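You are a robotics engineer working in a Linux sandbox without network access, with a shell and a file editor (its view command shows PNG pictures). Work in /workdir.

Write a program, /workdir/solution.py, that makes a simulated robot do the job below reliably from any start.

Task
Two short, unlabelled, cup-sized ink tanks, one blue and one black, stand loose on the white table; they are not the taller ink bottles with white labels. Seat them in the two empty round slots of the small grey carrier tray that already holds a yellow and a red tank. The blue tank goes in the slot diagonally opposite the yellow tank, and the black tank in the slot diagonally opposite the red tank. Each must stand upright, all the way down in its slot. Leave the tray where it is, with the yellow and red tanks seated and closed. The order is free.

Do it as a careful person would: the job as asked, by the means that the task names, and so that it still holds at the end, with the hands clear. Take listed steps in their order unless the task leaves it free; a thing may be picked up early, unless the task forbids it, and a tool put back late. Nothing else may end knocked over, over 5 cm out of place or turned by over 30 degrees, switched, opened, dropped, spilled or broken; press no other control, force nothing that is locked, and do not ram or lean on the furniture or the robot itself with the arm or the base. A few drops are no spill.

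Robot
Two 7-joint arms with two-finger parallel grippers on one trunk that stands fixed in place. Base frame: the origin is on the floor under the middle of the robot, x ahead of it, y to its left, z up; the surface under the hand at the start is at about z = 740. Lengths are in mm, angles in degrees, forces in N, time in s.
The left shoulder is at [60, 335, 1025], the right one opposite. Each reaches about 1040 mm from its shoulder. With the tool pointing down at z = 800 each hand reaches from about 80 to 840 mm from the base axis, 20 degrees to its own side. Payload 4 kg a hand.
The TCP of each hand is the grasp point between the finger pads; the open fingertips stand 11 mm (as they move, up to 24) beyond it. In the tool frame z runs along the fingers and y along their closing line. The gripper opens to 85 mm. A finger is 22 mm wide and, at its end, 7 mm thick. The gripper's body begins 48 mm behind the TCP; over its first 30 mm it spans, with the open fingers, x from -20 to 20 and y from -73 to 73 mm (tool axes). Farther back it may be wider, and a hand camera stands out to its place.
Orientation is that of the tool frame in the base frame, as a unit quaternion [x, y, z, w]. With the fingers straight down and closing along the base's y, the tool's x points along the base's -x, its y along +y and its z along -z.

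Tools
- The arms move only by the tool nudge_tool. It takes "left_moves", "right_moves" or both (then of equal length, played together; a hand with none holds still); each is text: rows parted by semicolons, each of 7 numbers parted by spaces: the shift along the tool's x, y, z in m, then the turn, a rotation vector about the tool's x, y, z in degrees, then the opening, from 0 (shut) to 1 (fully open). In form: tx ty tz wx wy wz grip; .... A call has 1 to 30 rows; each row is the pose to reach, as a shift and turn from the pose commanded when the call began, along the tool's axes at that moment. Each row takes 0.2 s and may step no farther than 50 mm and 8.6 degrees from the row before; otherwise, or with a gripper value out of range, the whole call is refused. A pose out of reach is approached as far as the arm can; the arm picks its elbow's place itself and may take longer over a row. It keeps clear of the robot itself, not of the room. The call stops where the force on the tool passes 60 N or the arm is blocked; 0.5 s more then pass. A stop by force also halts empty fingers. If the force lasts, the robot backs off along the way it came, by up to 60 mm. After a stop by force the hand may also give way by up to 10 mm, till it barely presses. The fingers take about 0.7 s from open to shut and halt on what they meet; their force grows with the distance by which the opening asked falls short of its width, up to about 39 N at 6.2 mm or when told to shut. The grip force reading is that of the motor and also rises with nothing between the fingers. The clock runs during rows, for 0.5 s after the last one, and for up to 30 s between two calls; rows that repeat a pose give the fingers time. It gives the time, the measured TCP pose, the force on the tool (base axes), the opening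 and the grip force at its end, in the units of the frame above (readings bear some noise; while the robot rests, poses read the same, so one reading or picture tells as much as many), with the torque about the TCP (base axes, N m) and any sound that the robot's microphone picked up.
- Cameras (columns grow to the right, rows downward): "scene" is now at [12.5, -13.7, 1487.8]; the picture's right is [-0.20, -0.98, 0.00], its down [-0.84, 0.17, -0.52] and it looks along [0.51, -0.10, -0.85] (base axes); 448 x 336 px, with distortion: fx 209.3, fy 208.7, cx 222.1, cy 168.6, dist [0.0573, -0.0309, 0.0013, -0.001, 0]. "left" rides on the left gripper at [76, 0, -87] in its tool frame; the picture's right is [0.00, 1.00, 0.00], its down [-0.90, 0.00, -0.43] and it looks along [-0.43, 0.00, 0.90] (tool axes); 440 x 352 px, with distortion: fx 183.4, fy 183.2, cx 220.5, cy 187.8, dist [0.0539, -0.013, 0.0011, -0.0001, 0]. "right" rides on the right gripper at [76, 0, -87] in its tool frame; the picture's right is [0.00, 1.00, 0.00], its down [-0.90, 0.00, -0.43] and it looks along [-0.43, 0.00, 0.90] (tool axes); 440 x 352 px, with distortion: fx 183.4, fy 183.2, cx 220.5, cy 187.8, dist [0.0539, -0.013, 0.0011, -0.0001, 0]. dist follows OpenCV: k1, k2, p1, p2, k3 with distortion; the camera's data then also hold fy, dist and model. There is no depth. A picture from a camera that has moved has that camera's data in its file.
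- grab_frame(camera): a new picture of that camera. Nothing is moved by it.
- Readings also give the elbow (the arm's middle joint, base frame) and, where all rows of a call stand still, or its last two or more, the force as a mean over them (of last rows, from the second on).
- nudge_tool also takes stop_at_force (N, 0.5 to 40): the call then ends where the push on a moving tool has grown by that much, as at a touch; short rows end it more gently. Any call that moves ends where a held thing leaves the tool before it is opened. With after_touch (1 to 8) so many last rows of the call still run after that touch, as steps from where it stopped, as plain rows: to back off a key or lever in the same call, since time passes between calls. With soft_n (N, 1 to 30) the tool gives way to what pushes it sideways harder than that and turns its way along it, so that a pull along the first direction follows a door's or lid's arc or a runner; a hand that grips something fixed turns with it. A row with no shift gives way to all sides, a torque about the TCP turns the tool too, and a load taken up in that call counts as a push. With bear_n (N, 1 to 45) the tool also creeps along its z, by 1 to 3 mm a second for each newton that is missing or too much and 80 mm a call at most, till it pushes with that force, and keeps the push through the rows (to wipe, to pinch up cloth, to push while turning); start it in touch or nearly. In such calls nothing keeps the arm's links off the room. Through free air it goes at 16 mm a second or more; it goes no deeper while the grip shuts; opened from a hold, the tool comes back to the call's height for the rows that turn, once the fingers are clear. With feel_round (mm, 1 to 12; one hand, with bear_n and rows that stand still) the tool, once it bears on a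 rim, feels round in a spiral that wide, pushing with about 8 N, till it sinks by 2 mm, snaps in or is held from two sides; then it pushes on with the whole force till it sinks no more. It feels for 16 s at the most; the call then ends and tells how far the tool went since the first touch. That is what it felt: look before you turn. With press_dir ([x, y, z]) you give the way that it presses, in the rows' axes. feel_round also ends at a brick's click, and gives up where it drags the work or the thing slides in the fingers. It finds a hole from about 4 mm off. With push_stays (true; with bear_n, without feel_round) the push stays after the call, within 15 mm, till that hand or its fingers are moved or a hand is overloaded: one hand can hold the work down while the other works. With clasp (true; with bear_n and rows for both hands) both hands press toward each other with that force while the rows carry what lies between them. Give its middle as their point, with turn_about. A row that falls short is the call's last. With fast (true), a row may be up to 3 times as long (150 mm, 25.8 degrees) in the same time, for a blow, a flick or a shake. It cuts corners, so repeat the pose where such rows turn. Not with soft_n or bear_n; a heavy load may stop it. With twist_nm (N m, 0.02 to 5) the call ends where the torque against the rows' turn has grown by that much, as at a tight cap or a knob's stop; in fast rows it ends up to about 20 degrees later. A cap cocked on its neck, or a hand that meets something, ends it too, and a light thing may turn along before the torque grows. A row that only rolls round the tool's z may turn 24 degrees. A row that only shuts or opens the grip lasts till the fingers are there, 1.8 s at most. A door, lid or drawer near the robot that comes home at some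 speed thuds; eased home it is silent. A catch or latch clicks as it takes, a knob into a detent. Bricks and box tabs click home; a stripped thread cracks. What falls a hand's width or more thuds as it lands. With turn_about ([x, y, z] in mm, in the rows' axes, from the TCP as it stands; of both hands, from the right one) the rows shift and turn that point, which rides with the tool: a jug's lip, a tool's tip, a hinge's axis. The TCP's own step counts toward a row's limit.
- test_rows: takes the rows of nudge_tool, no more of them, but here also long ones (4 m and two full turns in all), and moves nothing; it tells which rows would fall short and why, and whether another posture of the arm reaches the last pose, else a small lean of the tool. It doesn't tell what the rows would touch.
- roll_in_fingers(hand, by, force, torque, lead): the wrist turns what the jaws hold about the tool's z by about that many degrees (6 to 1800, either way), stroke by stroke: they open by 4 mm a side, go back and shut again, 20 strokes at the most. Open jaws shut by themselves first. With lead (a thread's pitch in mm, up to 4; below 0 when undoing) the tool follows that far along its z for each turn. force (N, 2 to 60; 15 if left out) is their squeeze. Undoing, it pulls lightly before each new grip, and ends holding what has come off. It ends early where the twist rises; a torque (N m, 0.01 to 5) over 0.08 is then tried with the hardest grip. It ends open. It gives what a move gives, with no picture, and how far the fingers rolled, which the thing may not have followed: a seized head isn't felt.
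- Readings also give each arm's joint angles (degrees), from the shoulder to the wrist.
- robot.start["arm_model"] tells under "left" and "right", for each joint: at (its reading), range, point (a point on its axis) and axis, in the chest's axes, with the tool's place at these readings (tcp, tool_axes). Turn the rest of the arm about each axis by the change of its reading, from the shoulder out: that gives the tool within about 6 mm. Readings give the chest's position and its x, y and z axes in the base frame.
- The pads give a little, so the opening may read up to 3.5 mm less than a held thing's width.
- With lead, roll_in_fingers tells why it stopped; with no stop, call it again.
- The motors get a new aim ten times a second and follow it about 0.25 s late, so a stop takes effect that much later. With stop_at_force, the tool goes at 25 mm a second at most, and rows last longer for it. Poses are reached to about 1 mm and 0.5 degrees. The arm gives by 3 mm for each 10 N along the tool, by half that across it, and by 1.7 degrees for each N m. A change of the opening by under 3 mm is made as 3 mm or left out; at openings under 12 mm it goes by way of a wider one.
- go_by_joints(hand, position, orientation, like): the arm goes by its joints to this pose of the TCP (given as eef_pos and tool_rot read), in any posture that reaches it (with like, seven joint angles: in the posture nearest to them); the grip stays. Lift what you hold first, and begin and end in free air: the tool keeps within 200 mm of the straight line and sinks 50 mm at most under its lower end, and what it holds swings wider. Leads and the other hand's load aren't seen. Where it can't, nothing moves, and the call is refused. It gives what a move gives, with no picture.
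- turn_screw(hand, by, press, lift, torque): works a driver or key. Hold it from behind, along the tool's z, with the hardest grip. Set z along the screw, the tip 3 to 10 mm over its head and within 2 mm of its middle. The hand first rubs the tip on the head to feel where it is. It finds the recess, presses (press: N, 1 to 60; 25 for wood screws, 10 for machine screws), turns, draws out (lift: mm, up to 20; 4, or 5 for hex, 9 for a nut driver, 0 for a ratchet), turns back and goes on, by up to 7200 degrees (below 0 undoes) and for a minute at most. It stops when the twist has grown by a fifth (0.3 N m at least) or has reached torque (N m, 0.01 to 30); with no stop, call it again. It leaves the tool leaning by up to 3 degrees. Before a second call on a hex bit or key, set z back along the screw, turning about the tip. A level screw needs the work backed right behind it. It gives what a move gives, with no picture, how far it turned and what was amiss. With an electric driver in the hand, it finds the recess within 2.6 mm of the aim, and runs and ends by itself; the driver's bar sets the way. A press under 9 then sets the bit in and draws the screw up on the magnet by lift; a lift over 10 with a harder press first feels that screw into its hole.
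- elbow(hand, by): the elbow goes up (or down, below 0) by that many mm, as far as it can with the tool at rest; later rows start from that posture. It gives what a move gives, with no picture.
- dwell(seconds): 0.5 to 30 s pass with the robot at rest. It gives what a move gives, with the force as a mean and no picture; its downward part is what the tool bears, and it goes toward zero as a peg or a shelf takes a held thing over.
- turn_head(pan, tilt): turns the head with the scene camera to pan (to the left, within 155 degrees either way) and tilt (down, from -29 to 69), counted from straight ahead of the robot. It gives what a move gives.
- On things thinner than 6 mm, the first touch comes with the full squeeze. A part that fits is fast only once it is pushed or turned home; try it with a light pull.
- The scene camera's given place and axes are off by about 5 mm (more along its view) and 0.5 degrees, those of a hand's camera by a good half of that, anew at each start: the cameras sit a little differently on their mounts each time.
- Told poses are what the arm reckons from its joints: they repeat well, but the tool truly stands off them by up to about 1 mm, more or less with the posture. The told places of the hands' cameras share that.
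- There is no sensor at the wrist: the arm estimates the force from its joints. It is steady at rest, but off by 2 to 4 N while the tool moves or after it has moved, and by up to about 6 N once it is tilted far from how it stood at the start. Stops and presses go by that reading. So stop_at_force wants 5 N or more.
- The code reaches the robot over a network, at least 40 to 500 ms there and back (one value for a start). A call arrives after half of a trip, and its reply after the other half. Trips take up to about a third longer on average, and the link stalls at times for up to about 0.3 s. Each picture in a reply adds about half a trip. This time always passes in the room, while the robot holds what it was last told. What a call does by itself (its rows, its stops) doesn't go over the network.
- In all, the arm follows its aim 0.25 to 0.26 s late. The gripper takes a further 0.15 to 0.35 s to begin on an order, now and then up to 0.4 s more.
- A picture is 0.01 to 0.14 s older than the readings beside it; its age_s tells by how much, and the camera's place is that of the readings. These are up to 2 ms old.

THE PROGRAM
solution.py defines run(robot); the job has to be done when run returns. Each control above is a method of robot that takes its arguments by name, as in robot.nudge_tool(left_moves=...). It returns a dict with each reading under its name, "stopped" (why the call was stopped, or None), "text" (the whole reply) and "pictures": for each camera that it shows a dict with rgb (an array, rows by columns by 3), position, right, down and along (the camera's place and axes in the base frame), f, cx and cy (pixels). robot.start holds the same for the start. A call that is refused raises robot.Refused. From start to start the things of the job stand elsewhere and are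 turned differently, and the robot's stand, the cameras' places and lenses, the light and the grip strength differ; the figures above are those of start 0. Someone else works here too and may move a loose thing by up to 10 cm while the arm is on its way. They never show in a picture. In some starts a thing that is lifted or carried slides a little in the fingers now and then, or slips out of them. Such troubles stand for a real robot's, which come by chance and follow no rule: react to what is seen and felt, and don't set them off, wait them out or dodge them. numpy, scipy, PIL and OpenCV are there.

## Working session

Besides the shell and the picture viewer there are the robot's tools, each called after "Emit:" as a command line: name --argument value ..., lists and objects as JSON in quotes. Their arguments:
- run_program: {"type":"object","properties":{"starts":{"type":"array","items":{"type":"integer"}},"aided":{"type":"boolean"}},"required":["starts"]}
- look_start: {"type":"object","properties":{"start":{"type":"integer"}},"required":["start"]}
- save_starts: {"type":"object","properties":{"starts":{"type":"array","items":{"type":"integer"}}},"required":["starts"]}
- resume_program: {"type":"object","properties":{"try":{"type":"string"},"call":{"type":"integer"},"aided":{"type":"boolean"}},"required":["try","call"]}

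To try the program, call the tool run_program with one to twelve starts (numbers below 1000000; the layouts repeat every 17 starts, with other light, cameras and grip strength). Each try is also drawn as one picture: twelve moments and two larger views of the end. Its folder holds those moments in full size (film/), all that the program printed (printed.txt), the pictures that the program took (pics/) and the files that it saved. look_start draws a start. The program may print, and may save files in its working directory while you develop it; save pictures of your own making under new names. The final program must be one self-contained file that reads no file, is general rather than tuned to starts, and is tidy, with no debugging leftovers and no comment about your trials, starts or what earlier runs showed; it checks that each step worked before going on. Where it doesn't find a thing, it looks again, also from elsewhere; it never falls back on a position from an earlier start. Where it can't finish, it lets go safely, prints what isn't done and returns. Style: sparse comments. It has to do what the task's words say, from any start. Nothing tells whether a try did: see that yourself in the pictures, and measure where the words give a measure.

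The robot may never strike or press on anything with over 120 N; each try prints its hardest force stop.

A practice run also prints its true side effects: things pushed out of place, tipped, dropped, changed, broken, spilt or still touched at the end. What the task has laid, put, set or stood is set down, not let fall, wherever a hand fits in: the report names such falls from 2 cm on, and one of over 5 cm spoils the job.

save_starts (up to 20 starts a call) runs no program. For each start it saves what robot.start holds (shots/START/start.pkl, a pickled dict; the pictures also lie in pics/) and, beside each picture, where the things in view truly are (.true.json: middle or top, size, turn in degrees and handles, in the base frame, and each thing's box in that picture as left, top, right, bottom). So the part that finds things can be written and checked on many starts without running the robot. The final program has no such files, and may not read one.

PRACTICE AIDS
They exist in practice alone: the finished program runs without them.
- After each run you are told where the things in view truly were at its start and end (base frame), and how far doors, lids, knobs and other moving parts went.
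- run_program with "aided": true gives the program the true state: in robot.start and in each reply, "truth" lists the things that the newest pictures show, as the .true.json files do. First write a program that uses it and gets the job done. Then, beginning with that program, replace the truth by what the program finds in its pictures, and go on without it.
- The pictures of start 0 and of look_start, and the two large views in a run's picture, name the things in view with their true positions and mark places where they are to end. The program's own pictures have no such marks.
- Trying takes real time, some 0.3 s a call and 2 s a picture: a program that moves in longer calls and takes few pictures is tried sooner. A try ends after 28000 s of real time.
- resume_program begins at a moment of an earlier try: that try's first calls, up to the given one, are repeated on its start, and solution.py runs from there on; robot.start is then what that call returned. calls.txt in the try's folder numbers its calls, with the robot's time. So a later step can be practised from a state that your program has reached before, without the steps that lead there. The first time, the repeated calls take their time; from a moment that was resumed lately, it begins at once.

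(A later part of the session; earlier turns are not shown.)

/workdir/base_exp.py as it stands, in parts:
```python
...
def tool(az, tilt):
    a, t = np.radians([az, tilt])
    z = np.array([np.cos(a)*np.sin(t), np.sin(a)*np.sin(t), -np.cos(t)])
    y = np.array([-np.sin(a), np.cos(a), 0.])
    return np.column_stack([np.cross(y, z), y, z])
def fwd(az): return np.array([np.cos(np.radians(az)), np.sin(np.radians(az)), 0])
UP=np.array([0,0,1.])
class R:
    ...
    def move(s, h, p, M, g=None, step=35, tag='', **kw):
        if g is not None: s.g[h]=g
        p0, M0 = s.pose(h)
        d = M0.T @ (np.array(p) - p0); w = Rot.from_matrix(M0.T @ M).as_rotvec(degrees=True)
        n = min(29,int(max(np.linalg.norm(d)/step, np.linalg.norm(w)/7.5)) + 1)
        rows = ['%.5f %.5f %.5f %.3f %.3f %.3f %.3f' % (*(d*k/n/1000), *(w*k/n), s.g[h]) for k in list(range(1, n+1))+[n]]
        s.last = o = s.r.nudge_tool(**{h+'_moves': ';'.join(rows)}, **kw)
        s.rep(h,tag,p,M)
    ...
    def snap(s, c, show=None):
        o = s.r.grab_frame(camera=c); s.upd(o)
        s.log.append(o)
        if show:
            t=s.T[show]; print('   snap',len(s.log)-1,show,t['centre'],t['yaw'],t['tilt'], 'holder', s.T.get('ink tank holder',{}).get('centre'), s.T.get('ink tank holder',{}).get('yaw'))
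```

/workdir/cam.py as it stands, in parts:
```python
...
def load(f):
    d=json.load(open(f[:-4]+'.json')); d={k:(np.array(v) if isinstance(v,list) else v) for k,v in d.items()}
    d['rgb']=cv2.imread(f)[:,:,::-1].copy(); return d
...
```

Emit:
run_program --starts '[1,2,3,7,8,10,11,13,14,15]' --aided true

```text
start 1: the program ran to its end; ended at 46 s after 46 calls; force stops 0; side effects: none; picture: runs/005_start1/film.png
truly, at the start (base frame, mm): sealed cyan ink tank middle [543.0, 117.0, 782.0], turned -86.0 degrees; cyan tank seat top [822.0, -72.0, 743.0], turned -90.0 degrees; sealed black ink tank middle [665.0, -137.0, 782.0], turned 23.0 degrees; black tank seat top [777.0, -72.0, 743.0], turned -90.0 degrees; ink tube middle [826.0, 98.0, 821.0]; funnel middle [825.0, -315.0, 769.0], turned -70.0 degrees; yellow ink tank middle [777.0, -28.0, 782.0], turned -90.0 degrees
truly, at the end (base frame, mm): sealed cyan ink tank middle [543.0, 117.0, 782.0], turned -86.0 degrees; cyan tank seat top [822.0, -72.0, 743.0], turned -90.0 degrees; sealed black ink tank middle [666.0, -138.0, 782.0], turned 22.0 degrees; black tank seat top [777.0, -72.0, 743.0], turned -90.0 degrees; air filter middle [789.0, -38.0, 830.0], turned -90.0 degrees; yellow tank stopper middle [777.0, -28.0, 825.0], turned -90.0 degrees; air filter middle [811.0, -38.0, 830.0], turned -90.0 degrees; yellow ink tank middle [777.0, -28.0, 782.0], turned -90.0 degrees; magenta tank stopper middle [823.0, -28.0, 825.0], turned -90.0 degrees; ink tank holder middle [800.0, -50.0, 746.0], turned -90.0 degrees; magenta ink tank middle [823.0, -28.0, 782.0], turned -90.0 degrees; funnel middle [825.0, -315.0, 769.0], turned -70.0 degrees; ink tube middle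 [826.0, 98.0, 821.0]; black bottle cap middle [965.0, -315.0, 858.0], turned -100.0 degrees; black ink bottle middle [965.0, -315.0, 801.0], turned -100.0 degrees; cyan bottle cap middle [959.0, -377.0, 858.0], turned -92.0 degrees
truly, parts that move: mouse button slides from 0 (shut) to 1 (open) mm: -0 at the start, -0 to -0 on the way, -0 at the end

start 2: the program ran to its end; ended at 53 s after 46 calls; force stops 0; side effects: none; picture: runs/005_start2/film.png
truly, at the start (base frame, mm): sealed cyan ink tank middle [677.0, -65.0, 782.0], turned 76.0 degrees; cyan tank seat top [823.0, -22.0, 743.0], turned -90.0 degrees; sealed black ink tank middle [519.0, -179.0, 782.0], turned -82.0 degrees; black tank seat top [778.0, -22.0, 743.0], turned -90.0 degrees
truly, at the end (base frame, mm): sealed cyan ink tank middle [677.0, -65.0, 782.0], turned 76.0 degrees; cyan tank seat top [823.0, -22.0, 743.0], turned -90.0 degrees; sealed black ink tank middle [521.0, -179.0, 782.0], turned -82.0 degrees; black tank seat top [778.0, -22.0, 743.0], turned -90.0 degrees; yellow tank stopper middle [777.0, 22.0, 825.0], turned -90.0 degrees; funnel middle [825.0, -265.0, 769.0], turned -70.0 degrees; yellow ink tank middle [777.0, 22.0, 782.0], turned -90.0 degrees; ink tank holder middle [800.0, 0.0, 746.0], turned -90.0 degrees; magenta tank stopper middle [823.0, 22.0, 825.0], turned -90.0 degrees; magenta ink tank middle [823.0, 22.0, 782.0], turned -90.0 degrees; waste ink beaker middle [820.0, -465.0, 778.0], turned -90.0 degrees

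start 3: the program ran to its end; ended at 50 s after 46 calls; force stops 0; side effects: none; picture: runs/005_start3/film.png
truly, at the start (base frame, mm): sealed cyan ink tank middle [599.0, -82.0, 782.0], turned -86.0 degrees; cyan tank seat top [773.0, -22.0, 743.0], turned -90.0 degrees; sealed black ink tank middle [690.0, -334.0, 782.0], turned -67.0 degrees; black tank seat top [728.0, -22.0, 743.0], turned -90.0 degrees; yellow tank stopper middle [727.0, 22.0, 825.0], turned -90.0 degrees; air filter middle [739.0, 12.0, 830.0], turned -90.0 degrees; air filter middle [761.0, 12.0, 830.0], turned -90.0 degrees; yellow ink tank middle [727.0, 22.0, 782.0], turned -90.0 degrees; magenta tank stopper middle [773.0, 22.0, 825.0], turned -90.0 degrees; ink tube middle [776.0, 148.0, 821.0]; magenta ink tank middle [773.0, 22.0, 782.0], turned -90.0 degrees; funnel middle [775.0, -265.0, 769.0], turned -70.0 degrees; ink tank holder middle [750.0, 0.0, 746.0], turned -90.0 degrees
truly, at the end (base frame, mm): sealed cyan ink tank middle [599.0, -82.0, 782.0], turned -86.0 degrees; cyan tank seat top [773.0, -22.0, 743.0], turned -90.0 degrees; sealed black ink tank middle [559.0, -313.0, 759.0], turned -70.0 degrees; black tank seat top [728.0, -22.0, 743.0], turned -90.0 degrees; funnel middle [775.0, -265.0, 769.0], turned -70.0 degrees; waste ink beaker middle [770.0, -465.0, 778.0], turned -90.0 degrees; cyan bottle cap middle [909.0, -327.0, 858.0], turned -92.0 degrees; magenta bottle cap middle [915.0, -389.0, 858.0], turned -84.0 degrees; black bottle cap middle [915.0, -265.0, 858.0], turned -100.0 degrees; cyan ink bottle middle [909.0, -327.0, 801.0], turned -92.0 degrees; yellow bottle cap middle [909.0, -451.0, 858.0], turned -76.0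 degrees; magenta ink bottle middle [915.0, -389.0, 801.0], turned -84.0 degrees; black ink bottle middle [915.0, -265.0, 801.0], turned -100.0 degrees; yellow ink bottle middle [909.0, -451.0, 801.0], turned -76.0 degrees; printer plug middle [800.0, -603.0, 778.0], turned -90.0 degrees; yellow tank stopper middle [727.0, 22.0, 825.0], turned -90.0 degrees

start 7: the program ran to its end; ended at 46 s after 46 calls; force stops 0; side effects: none; picture: runs/005_start7/film.png
truly, at the start (base frame, mm): sealed cyan ink tank middle [667.0, 258.0, 782.0], turned -1.0 degrees; cyan tank seat top [823.0, 28.0, 743.0], turned -90.0 degrees; sealed black ink tank middle [538.0, -141.0, 782.0], turned 31.0 degrees; black tank seat top [778.0, 28.0, 743.0], turned -90.0 degrees
truly, at the end (base frame, mm): sealed cyan ink tank middle [667.0, 258.0, 782.0], turned -1.0 degrees; cyan tank seat top [823.0, 28.0, 743.0], turned -90.0 degrees; sealed black ink tank middle [540.0, -140.0, 782.0], turned 30.0 degrees; black tank seat top [778.0, 28.0, 743.0], turned -90.0 degrees; funnel middle [825.0, -215.0, 769.0], turned -70.0 degrees; yellow tank stopper middle [778.0, 72.0, 825.0], turned -90.0 degrees; yellow ink tank middle [778.0, 72.0, 782.0], turned -90.0 degrees; ink tank holder middle [800.0, 50.0, 746.0], turned -90.0 degrees; magenta tank stopper middle [823.0, 72.0, 825.0], turned -90.0 degrees; magenta ink tank middle [823.0, 72.0, 782.0], turned -90.0 degrees; waste ink beaker middle [820.0, -415.0, 778.0], turned -90.0 degrees; black bottle cap middle [965.0, -215.0, 858.0], turned -100.0 degrees

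start 8: the program ran to its end; ended at 52 s after 46 calls; force stops 0; side effects: none; picture: runs/005_start8/film.png
truly, at the start (base frame, mm): sealed cyan ink tank middle [474.0, 114.0, 782.0], turned -33.0 degrees; cyan tank seat top [772.0, -72.0, 743.0], turned -90.0 degrees; sealed black ink tank middle [649.0, -351.0, 782.0], turned 146.0 degrees; black tank seat top [727.0, -72.0, 743.0], turned -90.0 degrees; yellow tank stopper middle [727.0, -28.0, 825.0], turned -90.0 degrees; air filter middle [739.0, -38.0, 830.0], turned -90.0 degrees; ink tube middle [776.0, 98.0, 821.0]; air filter middle [761.0, -38.0, 830.0], turned -90.0 degrees; yellow ink tank middle [727.0, -28.0, 782.0], turned -90.0 degrees; magenta tank stopper middle [773.0, -28.0, 825.0], turned -90.0 degrees; magenta ink tank middle [773.0, -28.0, 782.0], turned -90.0 degrees
truly, at the end (base frame, mm): sealed cyan ink tank middle [474.0, 114.0, 782.0], turned -33.0 degrees; cyan tank seat top [772.0, -72.0, 743.0], turned -90.0 degrees; sealed black ink tank middle [647.0, -350.0, 782.0], turned 158.0 degrees; black tank seat top [727.0, -72.0, 743.0], turned -90.0 degrees; funnel middle [775.0, -315.0, 769.0], turned -70.0 degrees; waste ink beaker middle [770.0, -515.0, 778.0], turned -90.0 degrees; cyan bottle cap middle [909.0, -377.0, 858.0], turned -92.0 degrees; black bottle cap middle [915.0, -315.0, 858.0], turned -100.0 degrees; magenta bottle cap middle [915.0, -439.0, 858.0], turned -84.0 degrees; cyan ink bottle middle [909.0, -377.0, 801.0], turned -92.0 degrees; black ink bottle middle [915.0, -315.0, 801.0], turned -100.0 degrees; yellow bottle cap middle [909.0, -501.0, 858.0], turned -76.0 degrees; magenta ink bottle middle [915.0, -439.0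, 801.0], turned -84.0 degrees; yellow ink bottle middle [909.0, -501.0, 801.0], turned -76.0 degrees; air filter middle [739.0, -38.0, 830.0], turned -90.0 degrees; yellow tank stopper middle [727.0, -28.0, 825.0], turned -90.0 degrees

start 10: the program ran to its end; ended at 39 s after 27 calls; force stops 0; side effects: none; picture: runs/005_start10/film.png
truly, at the start (base frame, mm): sealed cyan ink tank middle [734.0, 219.0, 782.0], turned 68.0 degrees; cyan tank seat top [873.0, -22.0, 743.0], turned -90.0 degrees; sealed black ink tank middle [775.0, -270.0, 782.0], turned 81.0 degrees; black tank seat top [828.0, -22.0, 743.0], turned -90.0 degrees
truly, at the end (base frame, mm): sealed cyan ink tank middle [734.0, 219.0, 782.0], turned 68.0 degrees; cyan tank seat top [873.0, -22.0, 743.0], turned -90.0 degrees; sealed black ink tank middle [729.0, -211.0, 761.0], turned 35.0 degrees; black tank seat top [828.0, -22.0, 743.0], turned -90.0 degrees; funnel middle [875.0, -265.0, 769.0], turned -70.0 degrees; air filter middle [839.0, 12.0, 830.0], turned -90.0 degrees; yellow tank stopper middle [827.0, 22.0, 825.0], turned -90.0 degrees; air filter middle [861.0, 12.0, 830.0], turned -90.0 degrees; yellow ink tank middle [827.0, 22.0, 782.0], turned -90.0 degrees; magenta tank stopper middle [873.0, 22.0, 825.0], turned -90.0 degrees; ink tank holder middle [850.0, 0.0, 746.0], turned -90.0 degrees; black bottle cap middle [1015.0, -265.0, 858.0], turned -100.0 degrees; magenta ink tank middle [873.0, 22.0, 782.0], turned -90.0 degrees; cyan bottle cap middle [1009.0, -327.0, 858.0], turned -92.0 degrees; waste ink beaker middle [870.0, -465.0, 778.0], turned -90.0 degrees; black ink bottle middle [1015.0, -265.0, 801.0], turned -100.0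 degrees

start 11: the program ran to its end; ended at 53 s after 46 calls; force stops 0; side effects: none; picture: runs/005_start11/film.png
truly, at the start (base frame, mm): sealed cyan ink tank middle [623.0, 115.0, 782.0], turned 17.0 degrees; cyan tank seat top [873.0, -72.0, 743.0], turned -90.0 degrees; sealed black ink tank middle [630.0, -277.0, 782.0], turned -90.0 degrees; black tank seat top [828.0, -72.0, 743.0], turned -90.0 degrees; yellow tank stopper middle [827.0, -28.0, 825.0], turned -90.0 degrees; air filter middle [839.0, -38.0, 830.0], turned -90.0 degrees; ink tube middle [876.0, 98.0, 821.0]; yellow ink tank middle [827.0, -28.0, 782.0], turned -90.0 degrees; air filter middle [861.0, -38.0, 830.0], turned -90.0 degrees; magenta tank stopper middle [873.0, -28.0, 825.0], turned -90.0 degrees; magenta ink tank middle [873.0, -28.0, 782.0], turned -90.0 degrees; ink tank holder middle [850.0, -50.0, 746.0], turned -90.0 degrees
truly, at the end (base frame, mm): sealed cyan ink tank middle [623.0, 115.0, 782.0], turned 17.0 degrees; cyan tank seat top [873.0, -72.0, 743.0], turned -90.0 degrees; sealed black ink tank middle [632.0, -279.0, 782.0], turned -88.0 degrees; black tank seat top [828.0, -72.0, 743.0], turned -90.0 degrees; funnel middle [875.0, -315.0, 769.0], turned -70.0 degrees; air filter middle [839.0, -38.0, 830.0], turned -90.0 degrees; yellow tank stopper middle [827.0, -28.0, 825.0], turned -90.0 degrees; air filter middle [861.0, -38.0, 830.0], turned -90.0 degrees; yellow ink tank middle [827.0, -28.0, 782.0], turned -90.0 degrees; ink tank holder middle [850.0, -50.0, 746.0], turned -90.0 degrees; magenta tank stopper middle [873.0, -28.0, 825.0], turned -90.0 degrees; waste ink beaker middle [870.0, -515.0, 778.0],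 turned -90.0 degrees; magenta ink tank middle [873.0, -28.0, 782.0], turned -90.0 degrees; ink tube middle [876.0, 98.0, 821.0]; black bottle cap middle [1015.0, -315.0, 858.0], turned -100.0 degrees; cyan bottle cap middle [1009.0, -377.0, 858.0], turned -92.0 degrees

start 13: the program ran to its end; ended at 59 s after 46 calls; force stops 0; side effects: none; picture: runs/005_start13/film.png
truly, at the start (base frame, mm): sealed cyan ink tank middle [749.0, 89.0, 782.0], turned 122.0 degrees; cyan tank seat top [822.0, -22.0, 743.0], turned -90.0 degrees; sealed black ink tank middle [682.0, -154.0, 782.0], turned 134.0 degrees; black tank seat top [777.0, -22.0, 743.0], turned -90.0 degrees; yellow tank stopper middle [777.0, 22.0, 825.0], turned -90.0 degrees; yellow ink tank middle [777.0, 22.0, 782.0], turned -90.0 degrees; air filter middle [811.0, 12.0, 830.0], turned -90.0 degrees; magenta tank stopper middle [823.0, 22.0, 825.0], turned -90.0 degrees; ink tube middle [866.0, 136.0, 799.0]; magenta ink tank middle [823.0, 22.0, 782.0], turned -90.0 degrees; ink tank holder middle [800.0, 0.0, 746.0], turned -90.0 degrees; funnel middle [825.0, -265.0, 769.0], turned -70.0 degrees
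truly, at the end (base frame, mm): sealed cyan ink tank middle [749.0, 89.0, 782.0], turned 122.0 degrees; cyan tank seat top [822.0, -22.0, 743.0], turned -90.0 degrees; sealed black ink tank middle [706.0, -150.0, 782.0], turned 100.0 degrees; black tank seat top [777.0, -22.0, 743.0], turned -90.0 degrees; air filter middle [789.0, 12.0, 830.0], turned -90.0 degrees; yellow tank stopper middle [777.0, 22.0, 825.0], turned -90.0 degrees; air filter middle [811.0, 12.0, 830.0], turned -90.0 degrees; funnel middle [825.0, -265.0, 769.0], turned -70.0 degrees; yellow ink tank middle [777.0, 22.0, 782.0], turned -90.0 degrees; magenta tank stopper middle [823.0, 22.0, 825.0], turned -90.0 degrees; ink tank holder middle [800.0, 0.0, 746.0], turned -90.0 degrees; magenta ink tank middle [823.0, 22.0, 782.0], turned -90.0 degrees; black bottle cap middle [965.0, -265.0, 858.0], turned -100.0 degrees; black ink bottle middle [965.0, -265.0, 801.0], turned -100.0 degrees; cyan bottle cap middle [959.0, -327.0, 858.0], turned -92.0 degrees; cyan ink bottle middle [959.0, -327.0, 801.0], turned -92.0 degrees
truly, parts that move: mouse button slides from 0 (shut) to 1 (open) mm: -0 at the start, -0 to -0 on the way, -0 at the end

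start 14: the program ran to its end; ended at 59 s after 46 calls; force stops 0; side effects: none; picture: runs/005_start14/film.png
truly, at the start (base frame, mm): sealed cyan ink tank middle [616.0, 147.0, 782.0], turned 138.0 degrees; cyan tank seat top [873.0, -22.0, 743.0], turned -90.0 degrees; sealed black ink tank middle [652.0, -284.0, 782.0], turned -140.0 degrees; black tank seat top [828.0, -22.0, 743.0], turned -90.0 degrees; yellow tank stopper middle [827.0, 22.0, 825.0], turned -90.0 degrees; ink tube middle [876.0, 148.0, 821.0]; yellow ink tank middle [827.0, 22.0, 782.0], turned -90.0 degrees
truly, at the end (base frame, mm): sealed cyan ink tank middle [616.0, 147.0, 782.0], turned 138.0 degrees; cyan tank seat top [873.0, -22.0, 743.0], turned -90.0 degrees; sealed black ink tank middle [651.0, -284.0, 782.0], turned -139.0 degrees; black tank seat top [828.0, -22.0, 743.0], turned -90.0 degrees; funnel middle [875.0, -265.0, 769.0], turned -70.0 degrees; waste ink beaker middle [870.0, -465.0, 778.0], turned -90.0 degrees; air filter middle [839.0, 12.0, 830.0], turned -90.0 degrees; yellow tank stopper middle [827.0, 22.0, 825.0], turned -90.0 degrees; cyan bottle cap middle [1009.0, -327.0, 858.0], turned -92.0 degrees; air filter middle [861.0, 12.0, 830.0], turned -90.0 degrees; black bottle cap middle [1015.0, -265.0, 858.0], turned -100.0 degrees; yellow ink tank middle [827.0, 22.0, 782.0], turned -90.0 degrees; cyan ink bottle middle [1009.0, -327.0, 801.0], turned -92.0 degrees; ink tank holder middle [850.0, 0.0, 746.0], turned -90.0 degrees; magenta bottle cap middle [1015.0, -389.0, 858.0], turned -84.0 degrees; black ink bottle middle [1015.0, -265.0, 801.0], turned -100.0 degrees

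start 15: the program ran to its end; ended at 57 s after 46 calls; force stops 0; side effects: none; picture: runs/005_start15/film.png
truly, at the start (base frame, mm): sealed cyan ink tank middle [729.0, 287.0, 782.0], turned 4.0 degrees; cyan tank seat top [823.0, -22.0, 743.0], turned -90.0 degrees; sealed black ink tank middle [594.0, -38.0, 782.0], turned -31.0 degrees; black tank seat top [778.0, -22.0, 743.0], turned -90.0 degrees; ink tube middle [826.0, 148.0, 821.0]; yellow tank stopper middle [777.0, 22.0, 825.0], turned -90.0 degrees
truly, at the end (base frame, mm): sealed cyan ink tank middle [729.0, 287.0, 782.0], turned 4.0 degrees; cyan tank seat top [823.0, -22.0, 743.0], turned -90.0 degrees; sealed black ink tank middle [597.0, -36.0, 782.0], turned -31.0 degrees; black tank seat top [778.0, -22.0, 743.0], turned -90.0 degrees; yellow tank stopper middle [777.0, 22.0, 825.0], turned -90.0 degrees; air filter middle [789.0, 12.0, 830.0], turned -90.0 degrees; yellow ink tank middle [777.0, 22.0, 782.0], turned -90.0 degrees; air filter middle [811.0, 12.0, 830.0], turned -90.0 degrees; ink tank holder middle [800.0, 0.0, 746.0], turned -90.0 degrees; magenta ink tank middle [823.0, 22.0, 782.0], turned -90.0 degrees; ink tube middle [826.0, 148.0, 821.0]; funnel middle [825.0, -265.0, 769.0], turned -70.0 degrees; black bottle cap middle [965.0, -265.0, 858.0], turned -100.0 degrees
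truly, parts that move: mouse button slides from 0 (shut) to 1 (open) mm: -0 at the start, -0 to -0 on the way, -0 at the end
```

```bash
cd /workdir; for s in 3 8 10 13 14; do echo == $s; cut -c1-170 runs/005_start$s/sum.txt | sed 's/\.0//g' | grep -v -E '^(at|over [0-9]*[02468] )'; done; for s in 1 2 7 11 15; do echo == $s; grep -E '^(low|grip)' runs/005_start$s/sum.txt| sed 's/\.0//g'; done
```

```text
== 3
over 1 t 4.3 [690, -334, 782] rel [  14.4   -0.3 -130.3] tilt 0 yaw -67 w 85 
grip 3 t 8.9 [690, -334, 781] rel [ 14.6  -0.3 -20.8] tilt 0 yaw -67 w 40.2 
lift 4 t 10.6 [684, -333, 782] rel [  8.7   0.7 -59.5] tilt 1 yaw -97 w 17.9 stopped in row 4 (right hand): the held thing left the tool; the commanded pose is no
lift2 5 t 12.6 [684, -333, 843] rel [  9.1   0.9 -59.2] tilt 1 yaw -97 w 17.9 
carry 6 t 14.8 [567, -245, 840] rel [  9.1   0.7 -59.5] tilt 1 yaw -67 w 17.9 
carry2 7 t 17 [684, -334, 842] rel [  8.8   0.2 -59.9] tilt 1 yaw -97 w 17.9 
low 8 t 18.8 [687, -334, 781] rel [  9.   -0.3 -60. ] tilt 0 yaw -97 w 17.9 
down 9 t 20.5 [686, -334, 782] rel [  8.4   0.5 -59. ] tilt 0 yaw -97 w 17.9 stopped in row 3 (right hand): the force on the tool changed by as much as was asked;
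open 10 t 22.7 [685, -333, 782] rel [  9.1   0.8 -58. ] tilt 0 yaw -97 w 85 
over 11 t 25.7 [685, -333, 782] rel [  14.9    0.6 -130.2] tilt 0 yaw -97 w 85 
grip 14 t 32.2 [685, -333, 782] rel [ 15.5  -0.  -20.1] tilt 0 yaw -97 w 38.6 
lift 15 t 33.8 [685, -333, 822] rel [ 14.8   0.3 -20.7] tilt 0 yaw -97 w 38.6 
lift2 16 t 35.5 [685, -332, 881] rel [ 15.1   0.4 -21.1] tilt 1 yaw -96 w 38.6 
carry 17 t 37.7 [559, -313, 759] rel [ -34.3  -47.4 -140.6] tilt 91 yaw -70 w 0 stopped in row 4 (right hand): the held thing left the tool; the commanded pose 
carry2 18 t 39.6 [559, -313, 759] rel [-110.6   20.7 -143.1] tilt 91 yaw -70 w 0 
low 19 t 41.4 [559, -313, 759] rel [-110.7   20.5  -67.2] tilt 91 yaw -70 w 0 
down 20 t 45.6 [559, -313, 759] rel [-111.4   20.3  -40.3] tilt 91 yaw -70 w 0 
open 21 t 48 [559, -313, 759] rel [-111.3   19.8  -39.7] tilt 91 yaw -70 w 85 
== 8
over 1 t 5 [649, -351, 782] rel [  15.3    1.  -129.8] tilt 0 yaw 146 w 85.3 
grip 3 t 9.6 [649, -350, 782] rel [ 14.4   0.2 -20.3] tilt 0 yaw 146 w 41.2 
lift 4 t 11.2 [648, -350, 821] rel [ 13.7   0.4 -20.9] tilt 0 yaw 147 w 41.2 
lift2 5 t 13.2 [648, -351, 881] rel [ 14.1   0.8 -21.4] tilt 0 yaw 147 w 41.2 
carry 6 t 15.4 [573, -242, 879] rel [ 15.    0.7 -21.3] tilt 0 yaw -179 w 40.7 
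carry2 7 t 17.9 [648, -350, 881] rel [ 14.1   0.5 -21.1] tilt 1 yaw 149 w 40.7 
low 8 t 19.8 [648, -351, 806] rel [ 14.3   0.3 -20.7] tilt 1 yaw 149 w 40.7 
down 9 t 24.2 [650, -351, 782] rel [ 15.1  -0.2 -20.8] tilt 1 yaw 149 w 40.7 stopped in row 16 (right hand): the force on the tool changed by as much as was asked
open 10 t 26.6 [650, -351, 782] rel [ 15.   -0.3 -20.8] tilt 0 yaw 149 w 85.3 
over 11 t 29.9 [650, -351, 782] rel [  15.8    0.6 -129.1] tilt 0 yaw 149 w 85.3 
grip 14 t 36.6 [650, -351, 782] rel [ 14.7   0.5 -20.2] tilt 0 yaw 149 w 41.2 
lift 15 t 38.2 [648, -352, 782] rel [ 13.3  -0.7 -60.1] tilt 2 yaw 155 w 28.8 stopped in row 3 (right hand): the held thing left the tool; the commanded pose is n
lift2 16 t 39.8 [646, -349, 782] rel [  11.1    1.9 -119.7] tilt 0 yaw 158 w 0 stopped in row 4 (right hand): the held thing left the tool; the commanded pose i
carry 17 t 42.1 [646, -349, 782] rel [  24.7 -128.3 -118.1] tilt 0 yaw 158 w 0 
carry2 18 t 44.3 [646, -349, 782] rel [  11.3    1.4 -119.5] tilt 0 yaw 158 w 0 
low 19 t 46.1 [648, -349, 782] rel [ 11.    2.5 -65.4] tilt 2 yaw 158 w 0 
down 20 t 47.9 [648, -349, 782] rel [  9.1   1.8 -65.5] tilt 1 yaw 158 w 0 stopped in row 4 (right hand): the force on the tool changed by as much as was asked;
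open 21 t 50.3 [647, -350, 782] rel [  9.2   1.3 -64.5] tilt 0 yaw 158 w 85.3 
== 10
over 1 t 5.4 [775, -270, 782] rel [  14.9    0.1 -129.6] tilt 0 yaw 81 w 85.3 
grip 3 t 11.6 [775, -269, 782] rel [ 14.9   0.1 -20.3] tilt 0 yaw 81 w 39.2 
lift 4 t 13.6 [772, -268, 783] rel [ 12.7   2.9 -59.2] tilt 5 yaw 82 w 26 stopped in row 3 (right hand): the held thing left the tool; the commanded pose is now
lift2 5 t 15.9 [773, -267, 842] rel [ 13.3   2.8 -60.5] tilt 5 yaw 82 w 17.2 
carry 6 t 18.9 [569, -241, 840] rel [ 12.4   3.5 -60.2] tilt 5 yaw 107 w 17.2 
carry2 7 t 21.8 [772, -268, 843] rel [ 12.3   2.6 -59.6] tilt 5 yaw 82 w 17.2 
low 8 t 24 [730, -212, 761] rel [-24.4  62.1 -66.1] tilt 91 yaw 35 w 0 stopped in row 4 (right hand): the held thing left the tool; the commanded pose is now 
down 9 t 28.7 [730, -212, 761] rel [-24.8  61.5 -37.1] tilt 91 yaw 35 w 0 
open 10 t 31.6 [729, -211, 761] rel [-25.7  62.7 -37.2] tilt 91 yaw 35 w 85.3 
over 11 t 35.9 [729, -211, 761] rel [  15.1   -0.  -150.9] tilt 91 yaw 35 w 85.3 
== 13
over 1 t 4.8 [682, -154, 782] rel [  14.9   -0.3 -130.1] tilt 0 yaw 134 w 85.2 
grip 3 t 10.2 [682, -154, 782] rel [ 15.7   0.  -19.8] tilt 0 yaw 134 w 40.8 
lift 4 t 12.3 [683, -154, 821] rel [ 16.   -0.4 -20.6] tilt 1 yaw 134 w 40.8 
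lift2 5 t 14.6 [683, -155, 882] rel [ 15.7  -0.8 -20.6] tilt 1 yaw 134 w 40.8 
carry 6 t 17.1 [573, -242, 879] rel [ 15.1   0.1 -20.1] tilt 0 yaw 148 w 40.8 
carry2 7 t 19.8 [683, -154, 882] rel [ 15.6  -1.  -20.2] tilt 0 yaw 134 w 40.8 
low 8 t 21.9 [683, -154, 807] rel [ 16.1  -0.1 -20.5] tilt 0 yaw 134 w 40.8 
down 9 t 26.4 [683, -155, 782] rel [ 15.8  -0.5 -19.7] tilt 0 yaw 134 w 40.8 stopped in row 16 (right hand): the force on the tool changed by as much as was asked
open 10 t 28.9 [683, -155, 782] rel [ 15.7  -0.4 -19.7] tilt 0 yaw 134 w 85.2 
over 11 t 32.6 [683, -155, 782] rel [  15.6    0.1 -129.9] tilt 0 yaw 134 w 85.2 
grip 14 t 40.1 [683, -155, 782] rel [ 15.3  -0.4 -19. ] tilt 0 yaw 134 w 40.8 
lift 15 t 42.6 [689, -152, 782] rel [ 21.9   2.  -60.8] tilt 0 yaw 98 w 19.5 stopped in row 4 (right hand): the held thing left the tool; the commanded pose is no
lift2 16 t 44.7 [690, -152, 782] rel [  22.    -0.2 -120. ] tilt 0 yaw 98 w 0 
carry 17 t 47.2 [690, -152, 782] rel [ 162.5   20.9 -118. ] tilt 0 yaw 98 w 0 
carry2 18 t 49.9 [690, -152, 782] rel [  21.8    0.5 -120.5] tilt 0 yaw 98 w 0 
low 19 t 52 [705, -150, 782] rel [ 37.7  -0.9 -44.5] tilt 0 yaw 100 w 0 
down 20 t 54.4 [706, -149, 781] rel [ 38.7   0.2 -42.8] tilt 0 yaw 100 w 0 stopped in row 5 (right hand): the force on the tool changed by as much as was asked;
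open 21 t 56.9 [706, -150, 782] rel [ 38.3  -0.7 -42.2] tilt 0 yaw 100 w 84.9 
== 14
over 1 t 5.3 [652, -284, 782] rel [  14.6    0.7 -129.4] tilt 0 yaw -140 w 85.1 
grip 3 t 10.4 [652, -284, 782] rel [ 14.9  -0.3 -20.9] tilt 0 yaw -140 w 41.2 
lift 4 t 12.2 [652, -283, 820] rel [ 15.6   0.3 -21.6] tilt 1 yaw -139 w 41.2 
lift2 5 t 14.3 [652, -284, 881] rel [ 14.8  -0.1 -20.6] tilt 1 yaw -139 w 41.2 
carry 6 t 16.4 [572, -242, 879] rel [ 15.2   0.7 -21.7] tilt 0 yaw -114 w 41.2 
carry2 7 t 18.6 [653, -284, 880] rel [ 15.3  -0.6 -21.3] tilt 0 yaw -139 w 41.2 
low 8 t 20.5 [652, -285, 806] rel [ 15.1   0.3 -21.1] tilt 0 yaw -139 w 41.2 
down 9 t 24.9 [652, -284, 782] rel [ 14.8  -0.1 -20.7] tilt 0 yaw -139 w 41.2 stopped in row 16 (right hand): the force on the tool changed by as much as was aske
open 10 t 27 [652, -284, 782] rel [ 14.8  -0.1 -20.7] tilt 0 yaw -139 w 85.1 
over 11 t 31 [652, -284, 782] rel [  14.9    0.3 -129.5] tilt 0 yaw -139 w 85.1 
grip 14 t 38.7 [653, -284, 782] rel [ 14.5  -0.4 -20.9] tilt 0 yaw -139 w 41.2 
lift 15 t 40.4 [651, -284, 821] rel [ 14.6   0.6 -21. ] tilt 0 yaw -139 w 41.2 
lift2 16 t 42.6 [651, -284, 881] rel [ 13.6  -0.2 -21.4] tilt 1 yaw -139 w 41.2 
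carry 17 t 44.7 [572, -242, 878] rel [ 14.6   0.1 -21.5] tilt 0 yaw -114 w 41.2 
carry2 18 t 47 [652, -285, 880] rel [ 14.   -0.7 -21.7] tilt 0 yaw -139 w 41.2 
low 19 t 49 [651, -285, 806] rel [ 14.1  -0.6 -21. ] tilt 1 yaw -139 w 41.2 
down 20 t 53.3 [651, -284, 782] rel [ 13.7   0.  -20.8] tilt 0 yaw -139 w 41.2 stopped in row 16 (right hand): the force on the tool changed by as much as was ask
open 21 t 55.6 [651, -284, 782] rel [ 13.6   0.  -20.8] tilt 0 yaw -139 w 85.1 
== 1
grip 3 t 8.5 [665, -137, 782] rel [ 15.4   0.3 -20.7] tilt 0 yaw 23 w 38.4 
low 8 t 16.9 [665, -136, 805] rel [ 15.2   0.6 -21.2] tilt 0 yaw 23 w 38.4 
grip 14 t 30.3 [665, -136, 782] rel [ 15.6   0.4 -20.3] tilt 0 yaw 22 w 38.4 
low 19 t 38.4 [665, -137, 805] rel [ 15.   -0.4 -21.4] tilt 0 yaw 22 w 38.4 
== 2
grip 3 t 9.8 [519, -179, 782] rel [ 15.5   0.2 -20.1] tilt 0 yaw -82 w 39.1 
low 8 t 18.8 [520, -179, 807] rel [ 15.6  -1.  -20.3] tilt 0 yaw -82 w 39.1 
grip 14 t 35.3 [520, -179, 782] rel [ 15.6  -0.5 -20.2] tilt 0 yaw -82 w 39.1 
low 19 t 44.7 [522, -179, 806] rel [ 15.9  -0.2 -20.5] tilt 0 yaw -82 w 39.1 
== 7
grip 3 t 9.4 [538, -140, 782] rel [ 16.4  -0.  -20.3] tilt 0 yaw 31 w 38.7 
low 8 t 17.3 [538, -140, 806] rel [ 16.1   0.1 -20.6] tilt 0 yaw 31 w 38.7 
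grip 14 t 31 [540, -142, 782] rel [ 14.7  -0.1 -20.1] tilt 0 yaw 30 w 38.7 
low 19 t 38.8 [540, -141, 806] rel [ 14.6  -0.  -21.2] tilt 1 yaw 30 w 38.7 
== 11
grip 3 t 10.2 [630, -277, 782] rel [ 15.3  -0.  -20.3] tilt 0 yaw -90 w 38.8 
low 8 t 19.7 [631, -277, 804] rel [ 16.2  -0.1 -22.1] tilt 0 yaw -87 w 38.4 
grip 14 t 35.6 [632, -278, 782] rel [ 14.8  -0.  -20.3] tilt 0 yaw -88 w 38.4 
low 19 t 44.9 [632, -277, 806] rel [ 14.    0.1 -20.8] tilt 1 yaw -88 w 38.4 
== 15
grip 3 t 10.4 [594, -38, 782] rel [ 15.9  -0.  -20.6] tilt 0 yaw -31 w 40.9 
low 8 t 20.6 [596, -38, 806] rel [ 16.2   0.1 -20.7] tilt 0 yaw -31 w 40.9 
grip 14 t 36.4 [595, -37, 782] rel [ 15.7   0.5 -19.7] tilt 0 yaw -31 w 40.9 
low 19 t 46.9 [596, -36, 807] rel [ 16.6   0.7 -20. ] tilt 0 yaw -31 w 40.9 
```

```bash
cd /workdir
cat > kin.py <<'E'
import numpy as np,pickle
from scipy.spatial.transform import Rotation as Rot
from scipy.optimize import least_squares
S=pickle.load(open('/workdir/shots/0/start.pkl','rb'))
def fk(h,q):
    m=S['arm_model'][h]; R=np.eye(3); t=np.zeros(3); pts=[]
    for a,p,q0,qq in zip(m['axis'],m['point'],m['at'],q):
        a=np.array(a);p=np.array(p); pts.append(R@p+t)
        r=Rot.from_rotvec(a/np.linalg.norm(a)*np.radians(qq-q0)).as_matrix()
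        t=t+R@(p-r@p); R=R@r
    c=np.array(S['chest position'])
    return R@m['tcp']+t+c, R@np.array(m['tool_axes']).T, np.array(pts)+c
def tool(az,tilt):
    a,t=np.radians([az,tilt]); z=np.array([np.cos(a)*np.sin(t),np.sin(a)*np.sin(t),-np.cos(t)]); y=np.array([np.sin(a),-np.cos(a),0.])
    return np.column_stack([np.cross(y,z),y,z])
def ik(h,p,M,q0):
    rg=np.array(S['arm_model'][h]['range'])
    def f(q):
        P,R,_=fk(h,q); return np.r_[P-p,5*Rot.from_matrix(R@M.T).as_rotvec(degrees=True),0.02*(q-q0)*[1,1,3,1,1,1,1]]
    s=least_squares(f,np.array(q0,float),bounds=(rg[:,0],rg[:,1])); return s.x,np.abs(s.fun[:6]).max()
if __name__=='__main__':
    np.set_printoptions(precision=0,suppress=True)
    for h,p,az,t in [('right',[450,-220,1000],0,25),('left',[450,220,1000],0,25),('right',[400,-400,1000],0,25),('left',[350,500,1000],0,25),('right',[862,17,795],45,45),('right',[862,-83,795],45,45),('right',[717,-83,795],45,45),('right',[500,-180,795],-30,45),('right',[460,114,795],45,45),('right',[550,-100,790],30,72)]:
        q,e=ik(h,np.array(p),tool(az,t),[-15,30,-35,95,20,50,-20]); P=fk(h,q)[2]; print(h,p,az,t,q,round(e,1),P[3],np.linalg.norm(P[5]-P[1]))
E
python kin.py
```

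```text
right [450, -220, 1000] 0 25 [-11.   3. -35. 119.  20.  37. -37.] 0.0 [  80. -341. 1445.] 382.6541999940623
left [450, 220, 1000] 0 25 [-11.   3. -35. 119.  20.  37. -37.] 0.0 [  80.  341. 1445.] 382.7486567425845
right [400, -400, 1000] 0 25 [-50.  -7. -27. 127. -20.  37.  36.] 0.0 [  21. -294. 1442.] 339.5167179159148
left [350, 500, 1000] 0 25 [-75.  -5. -25. 126. -30.  46.  68.] 0.0 [  45.  296. 1444.] 347.6607716777545
right [862, 17, 795] 45 45 [  4.  76. -39.  46.  22.  25.  25.] 0.0 [ 467. -305. 1128.] 676.486023751112
right [862, -83, 795] 45 45 [ -7.  75. -42.  54.  18.  24.  36.] 0.0 [ 461. -385. 1141.] 655.344095296997
right [717, -83, 795] 45 45 [ -9.  59. -33.  92.  41.  -3.   3.] 0.0 [ 414. -394. 1243.] 512.7183581333651
right [500, -180, 795] -30 45 [ 83.  59.  55. 125.  -4.   2. -76.] 0.0 [ 114.   28. 1239.] 357.6565209921987
right [460, 114, 795] 45 45 [ 32.  49. -24. 119. -27. -36.  33.] 0.0 [ 331. -165. 1301.] 381.04460980903144
right [550, -100, 790] 30 72 [ -6.  79. -30. 136.  15. -92.  39.] 0.0 [ 469. -382. 1111.] 287.7221744380439
```

```bash
cd /workdir; python - <<'E'
s=open('base_exp.py').read()
s=s.replace("y = np.array([-np.sin(a), np.cos(a), 0.])","y = np.array([np.sin(a), -np.cos(a), 0.])")
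s=s.replace("        s.log.append(o)\n","        o['cam']=c; o['tag']=getattr(s,'tag',''); o['T']=dict(s.T); s.log.append(o)\n")
open('base_exp.py','w').write(s)
E
cat base_exp.py > solution.py; cat >> solution.py <<'E'
import sys
def run(robot):
    r = R(robot); so=sys.stdout; sys.stdout=open('full.txt','w')
    def go(h,p,az,t,tag,**k):
        r.move(h,p,tool(az,t),step=45,tag=tag,**k); r.tag=tag
        if tag: r.snap(h)
    def survey(pre):
        go('left',[450,260,1000],0,25,pre+'sv'); go('right',[450,-260,1000],0,25,pre+'sv')
        go('left',[600,220,1000],0,25,pre+'sv'); go('right',[600,-220,1000],0,25,pre+'sv')
        go('left',[380,480,1020],0,25,pre+'sv'); go('right',[520,20,1000],0,25,pre+'sv')
    go('left',[450,260,1030],-90,0,''); go('right',[450,-260,1030],90,0,'')
    survey('')
    b=np.array(r.T['black tank seat']['top']); tray=b+[22.5,22.25,0]; tray[2]=0
    go('right',tray+[-110,-50,900],10,25,'tray')
    go('right',tray+[-40,-50,880],20,35,'tray')
    go('right',tray+[-70,-90,870],45,45,'tray')
    go('right',tray+[-25,-45,865],45,45,'tray')
    go('right',tray+[-90,-90,920],45,45,'')
    for name in ('sealed black ink tank','sealed cyan ink tank'):
        t=r.T[name]; c=np.array(t['centre']); c[2]=793
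        h='left' if c[1]>200 else 'right'
        if h=='left': go('right',[450,-260,1000],0,25,'')
        az=np.degrees(np.arctan2(c[1]+(335 if h=='right' else -335),c[0]-60))
        p=c-15*fwd(az)
        go(h,p+UP*110-fwd(az)*70,az,45,name); go(h,p+UP*110,az,45,name); go(h,p+UP*60,az,45,name); go(h,p,az,45,name)
        go(h,p+UP*130,az,45,'')
        if h=='left': go('left',[380,480,1020],0,25,'')
    pickle.dump(r.log, open('log.pkl', 'wb')); sys.stdout=so
E
```

```text
(no output)
```

Emit:
run_program --starts '[5,13,16]' --aided true

```text
start 5: the program ran to its end; ended at 55 s after 43 calls; force stops 0; side effects: none; picture: runs/006_start5/film.png
truly, at the start (base frame, mm): sealed cyan ink tank middle [794.0, 245.0, 782.0], turned 66.0 degrees; cyan tank seat top [872.0, -72.0, 743.0], turned -90.0 degrees; sealed black ink tank middle [748.0, -106.0, 782.0], turned -35.0 degrees; black tank seat top [827.0, -72.0, 743.0], turned -90.0 degrees; yellow tank stopper middle [827.0, -28.0, 825.0], turned -90.0 degrees; air filter middle [839.0, -38.0, 830.0], turned -90.0 degrees; air filter middle [861.0, -38.0, 830.0], turned -90.0 degrees; yellow ink tank middle [827.0, -28.0, 782.0], turned -90.0 degrees; magenta tank stopper middle [873.0, -28.0, 825.0], turned -90.0 degrees
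truly, at the end (base frame, mm): sealed cyan ink tank middle [794.0, 245.0, 782.0], turned 66.0 degrees; cyan tank seat top [872.0, -72.0, 743.0], turned -90.0 degrees; sealed black ink tank middle [748.0, -106.0, 782.0], turned -35.0 degrees; black tank seat top [827.0, -72.0, 743.0], turned -90.0 degrees
truly, parts that move: mouse button slides from 0 (shut) to 1 (open) mm: -0 at the start, -0 to -0 on the way, -0 at the end; computer power button slides from 0 (shut) to 2 (open) mm: -0 at the start, -0 to -0 on the way, -0 at the end; control panel turns from 0 (shut) to 72 (open) degrees: 57 at the start, 57 to 57 on the way, 57 at the end; output tray slides from 0 (shut) to 160 (open) mm: 160 at the start, 160 to 160 on the way, 160 at the end; scan key slides from 0 (shut) to 1 (open) mm: -0 at the start, -0 to -0 on the way, -0 at the end; stop key slides from 0 (shut) to 1 (open) mm: -0 at the start, -0 to -0 on the way, -0 at the end; start key slides from 0 (shut) to 1 (open) mm: -0 at the start, -0 to -0 on the way, -0 at the end; power key slides from 0 (shut) to 1 (open) mm: -0 at the start, -0 to -0 on the way, -0 at the end

start 13: the program ran to its end; ended at 57 s after 41 calls; force stops 0; side effects: none; picture: runs/006_start13/film.png
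truly, at the start (base frame, mm): sealed cyan ink tank middle [749.0, 89.0, 782.0], turned 122.0 degrees; cyan tank seat top [822.0, -22.0, 743.0], turned -90.0 degrees; sealed black ink tank middle [682.0, -154.0, 782.0], turned 134.0 degrees; black tank seat top [777.0, -22.0, 743.0], turned -90.0 degrees; yellow tank stopper middle [777.0, 22.0, 825.0], turned -90.0 degrees; yellow ink tank middle [777.0, 22.0, 782.0], turned -90.0 degrees; air filter middle [811.0, 12.0, 830.0], turned -90.0 degrees; magenta tank stopper middle [823.0, 22.0, 825.0], turned -90.0 degrees; ink tube middle [866.0, 136.0, 799.0]; magenta ink tank middle [823.0, 22.0, 782.0], turned -90.0 degrees; ink tank holder middle [800.0, 0.0, 746.0], turned -90.0 degrees; funnel middle [825.0, -265.0, 769.0], turned -70.0 degrees
truly, at the end (base frame, mm): sealed cyan ink tank middle [749.0, 89.0, 782.0], turned 122.0 degrees; cyan tank seat top [822.0, -22.0, 743.0], turned -90.0 degrees; sealed black ink tank middle [682.0, -154.0, 782.0], turned 134.0 degrees; black tank seat top [777.0, -22.0, 743.0], turned -90.0 degrees; yellow tank stopper middle [775.0, 22.0, 826.0], turned -79.0 degrees; air filter middle [811.0, 12.0, 830.0], turned -90.0 degrees; magenta tank stopper middle [823.0, 22.0, 825.0], turned -90.0 degrees; yellow ink tank middle [779.0, 22.0, 784.0], turned -79.0 degrees; magenta ink tank middle [823.0, 22.0, 782.0], turned -90.0 degrees; ink tube middle [866.0, 136.0, 799.0]; ink tank holder middle [800.0, 0.0, 746.0], turned -90.0 degrees; computer power button middle [878.0, -106.0, 826.0], slid to -0.0 (shut 0.0, open 2.0); start key middle [963.0, 218.0, 858.0], slid to -0.0 (shut 0.0, open 1.0); feed key middle [975.0, 210.0, 866.0], slid to -0.0 (shut 0.0,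 open 1.0); ink key middle [975.0, 226.0, 866.0], slid to -0.0 (shut 0.0, open 1.0); stop key middle [963.0, 250.0, 858.0], slid to -0.0 (shut 0.0, open 1.0)
truly, parts that move: control panel turns from 0 (shut) to 72 (open) degrees: 57 at the start, 57 to 57 on the way, 57 at the end; output tray slides from 0 (shut) to 160 (open) mm: 160 at the start, 160 to 160 on the way, 160 at the end; computer power button slides from 0 (shut) to 2 (open) mm: -0 at the start, -0 to -0 on the way, -0 at the end; mouse button slides from 0 (shut) to 1 (open) mm: -0 at the start, -0 to -0 on the way, -0 at the end; start key slides from 0 (shut) to 1 (open) mm: -0 at the start, -0 to -0 on the way, -0 at the end; feed key slides from 0 (shut) to 1 (open) mm: -0 at the start, -0 to -0 on the way, -0 at the end; ink key slides from 0 (shut) to 1 (open) mm: -0 at the start, -0 to -0 on the way, -0 at the end; clean key slides from 0 (shut) to 1 (open) mm: -0 at the start, -0 to -0 on the way, -0 at the end

start 16: the program ran to its end; ended at 46 s after 41 calls; force stops 0; side effects: none; picture: runs/006_start16/film.png
truly, at the start (base frame, mm): sealed cyan ink tank middle [583.0, 59.0, 782.0], turned -13.0 degrees; cyan tank seat top [773.0, -22.0, 743.0], turned -90.0 degrees; sealed black ink tank middle [647.0, -9.0, 782.0], turned -168.0 degrees; black tank seat top [728.0, -22.0, 743.0], turned -90.0 degrees; ink tube middle [776.0, 148.0, 821.0]; air filter middle [739.0, 12.0, 830.0], turned -90.0 degrees; yellow ink tank middle [727.0, 22.0, 782.0], turned -90.0 degrees; air filter middle [761.0, 12.0, 830.0], turned -90.0 degrees; magenta tank stopper middle [773.0, 22.0, 825.0], turned -90.0 degrees; magenta ink tank middle [773.0, 22.0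, 782.0], turned -90.0 degrees
truly, at the end (base frame, mm): sealed cyan ink tank middle [583.0, 59.0, 782.0], turned -13.0 degrees; cyan tank seat top [773.0, -22.0, 743.0], turned -90.0 degrees; sealed black ink tank middle [647.0, -9.0, 782.0], turned -168.0 degrees; black tank seat top [728.0, -22.0, 743.0], turned -90.0 degrees; yellow tank stopper middle [727.0, 22.0, 825.0], turned -90.0 degrees; air filter middle [739.0, 12.0, 830.0], turned -90.0 degrees; yellow ink tank middle [727.0, 22.0, 782.0], turned -90.0 degrees; air filter middle [761.0, 12.0, 830.0], turned -90.0 degrees; magenta tank stopper middle [773.0, 22.0, 825.0], turned -90.0 degrees; ink tube middle [776.0, 148.0, 821.0]; magenta ink tank middle [773.0, 22.0, 782.0], turned -90.0 degrees; ink tank holder middle [750.0, 0.0, 746.0], turned -90.0 degrees; computer power button middle [828.0, -106.0, 826.0], slid to -0.0 (shut 0.0, open 2.0); start key middle [913.0, 218.0, 858.0], slid to -0.0 (shut 0.0, open 1.0); spray bottle trigger middle [755.0, 637.0, 965.0], turned to -0.0 degrees (shut 0.0, open 20.0); spray bottle middle [755.0, 600.0, 875.0], turned -90.0 degrees
truly, parts that move: control panel turns from 0 (shut) to 72 (open) degrees: 57 at the start, 57 to 57 on the way, 57 at the end; output tray slides from 0 (shut) to 160 (open) mm: 160 at the start, 160 to 160 on the way, 160 at the end; computer power button slides from 0 (shut) to 2 (open) mm: -0 at the start, -0 to -0 on the way, -0 at the end; spray bottle trigger turns from 0 (shut) to 20 (open) degrees: -0 at the start, -0 to -0 on the way, -0 at the end; mouse button slides from 0 (shut) to 1 (open) mm: -0 at the start, -0 to -0 on the way, -0 at the end; escape key slides from 0 (shut) to 2 (open) mm: -0 at the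 start, -0 to -0 on the way, -0 at the end; start key slides from 0 (shut) to 1 (open) mm: -0 at the start, -0 to -0 on the way, -0 at the end
```

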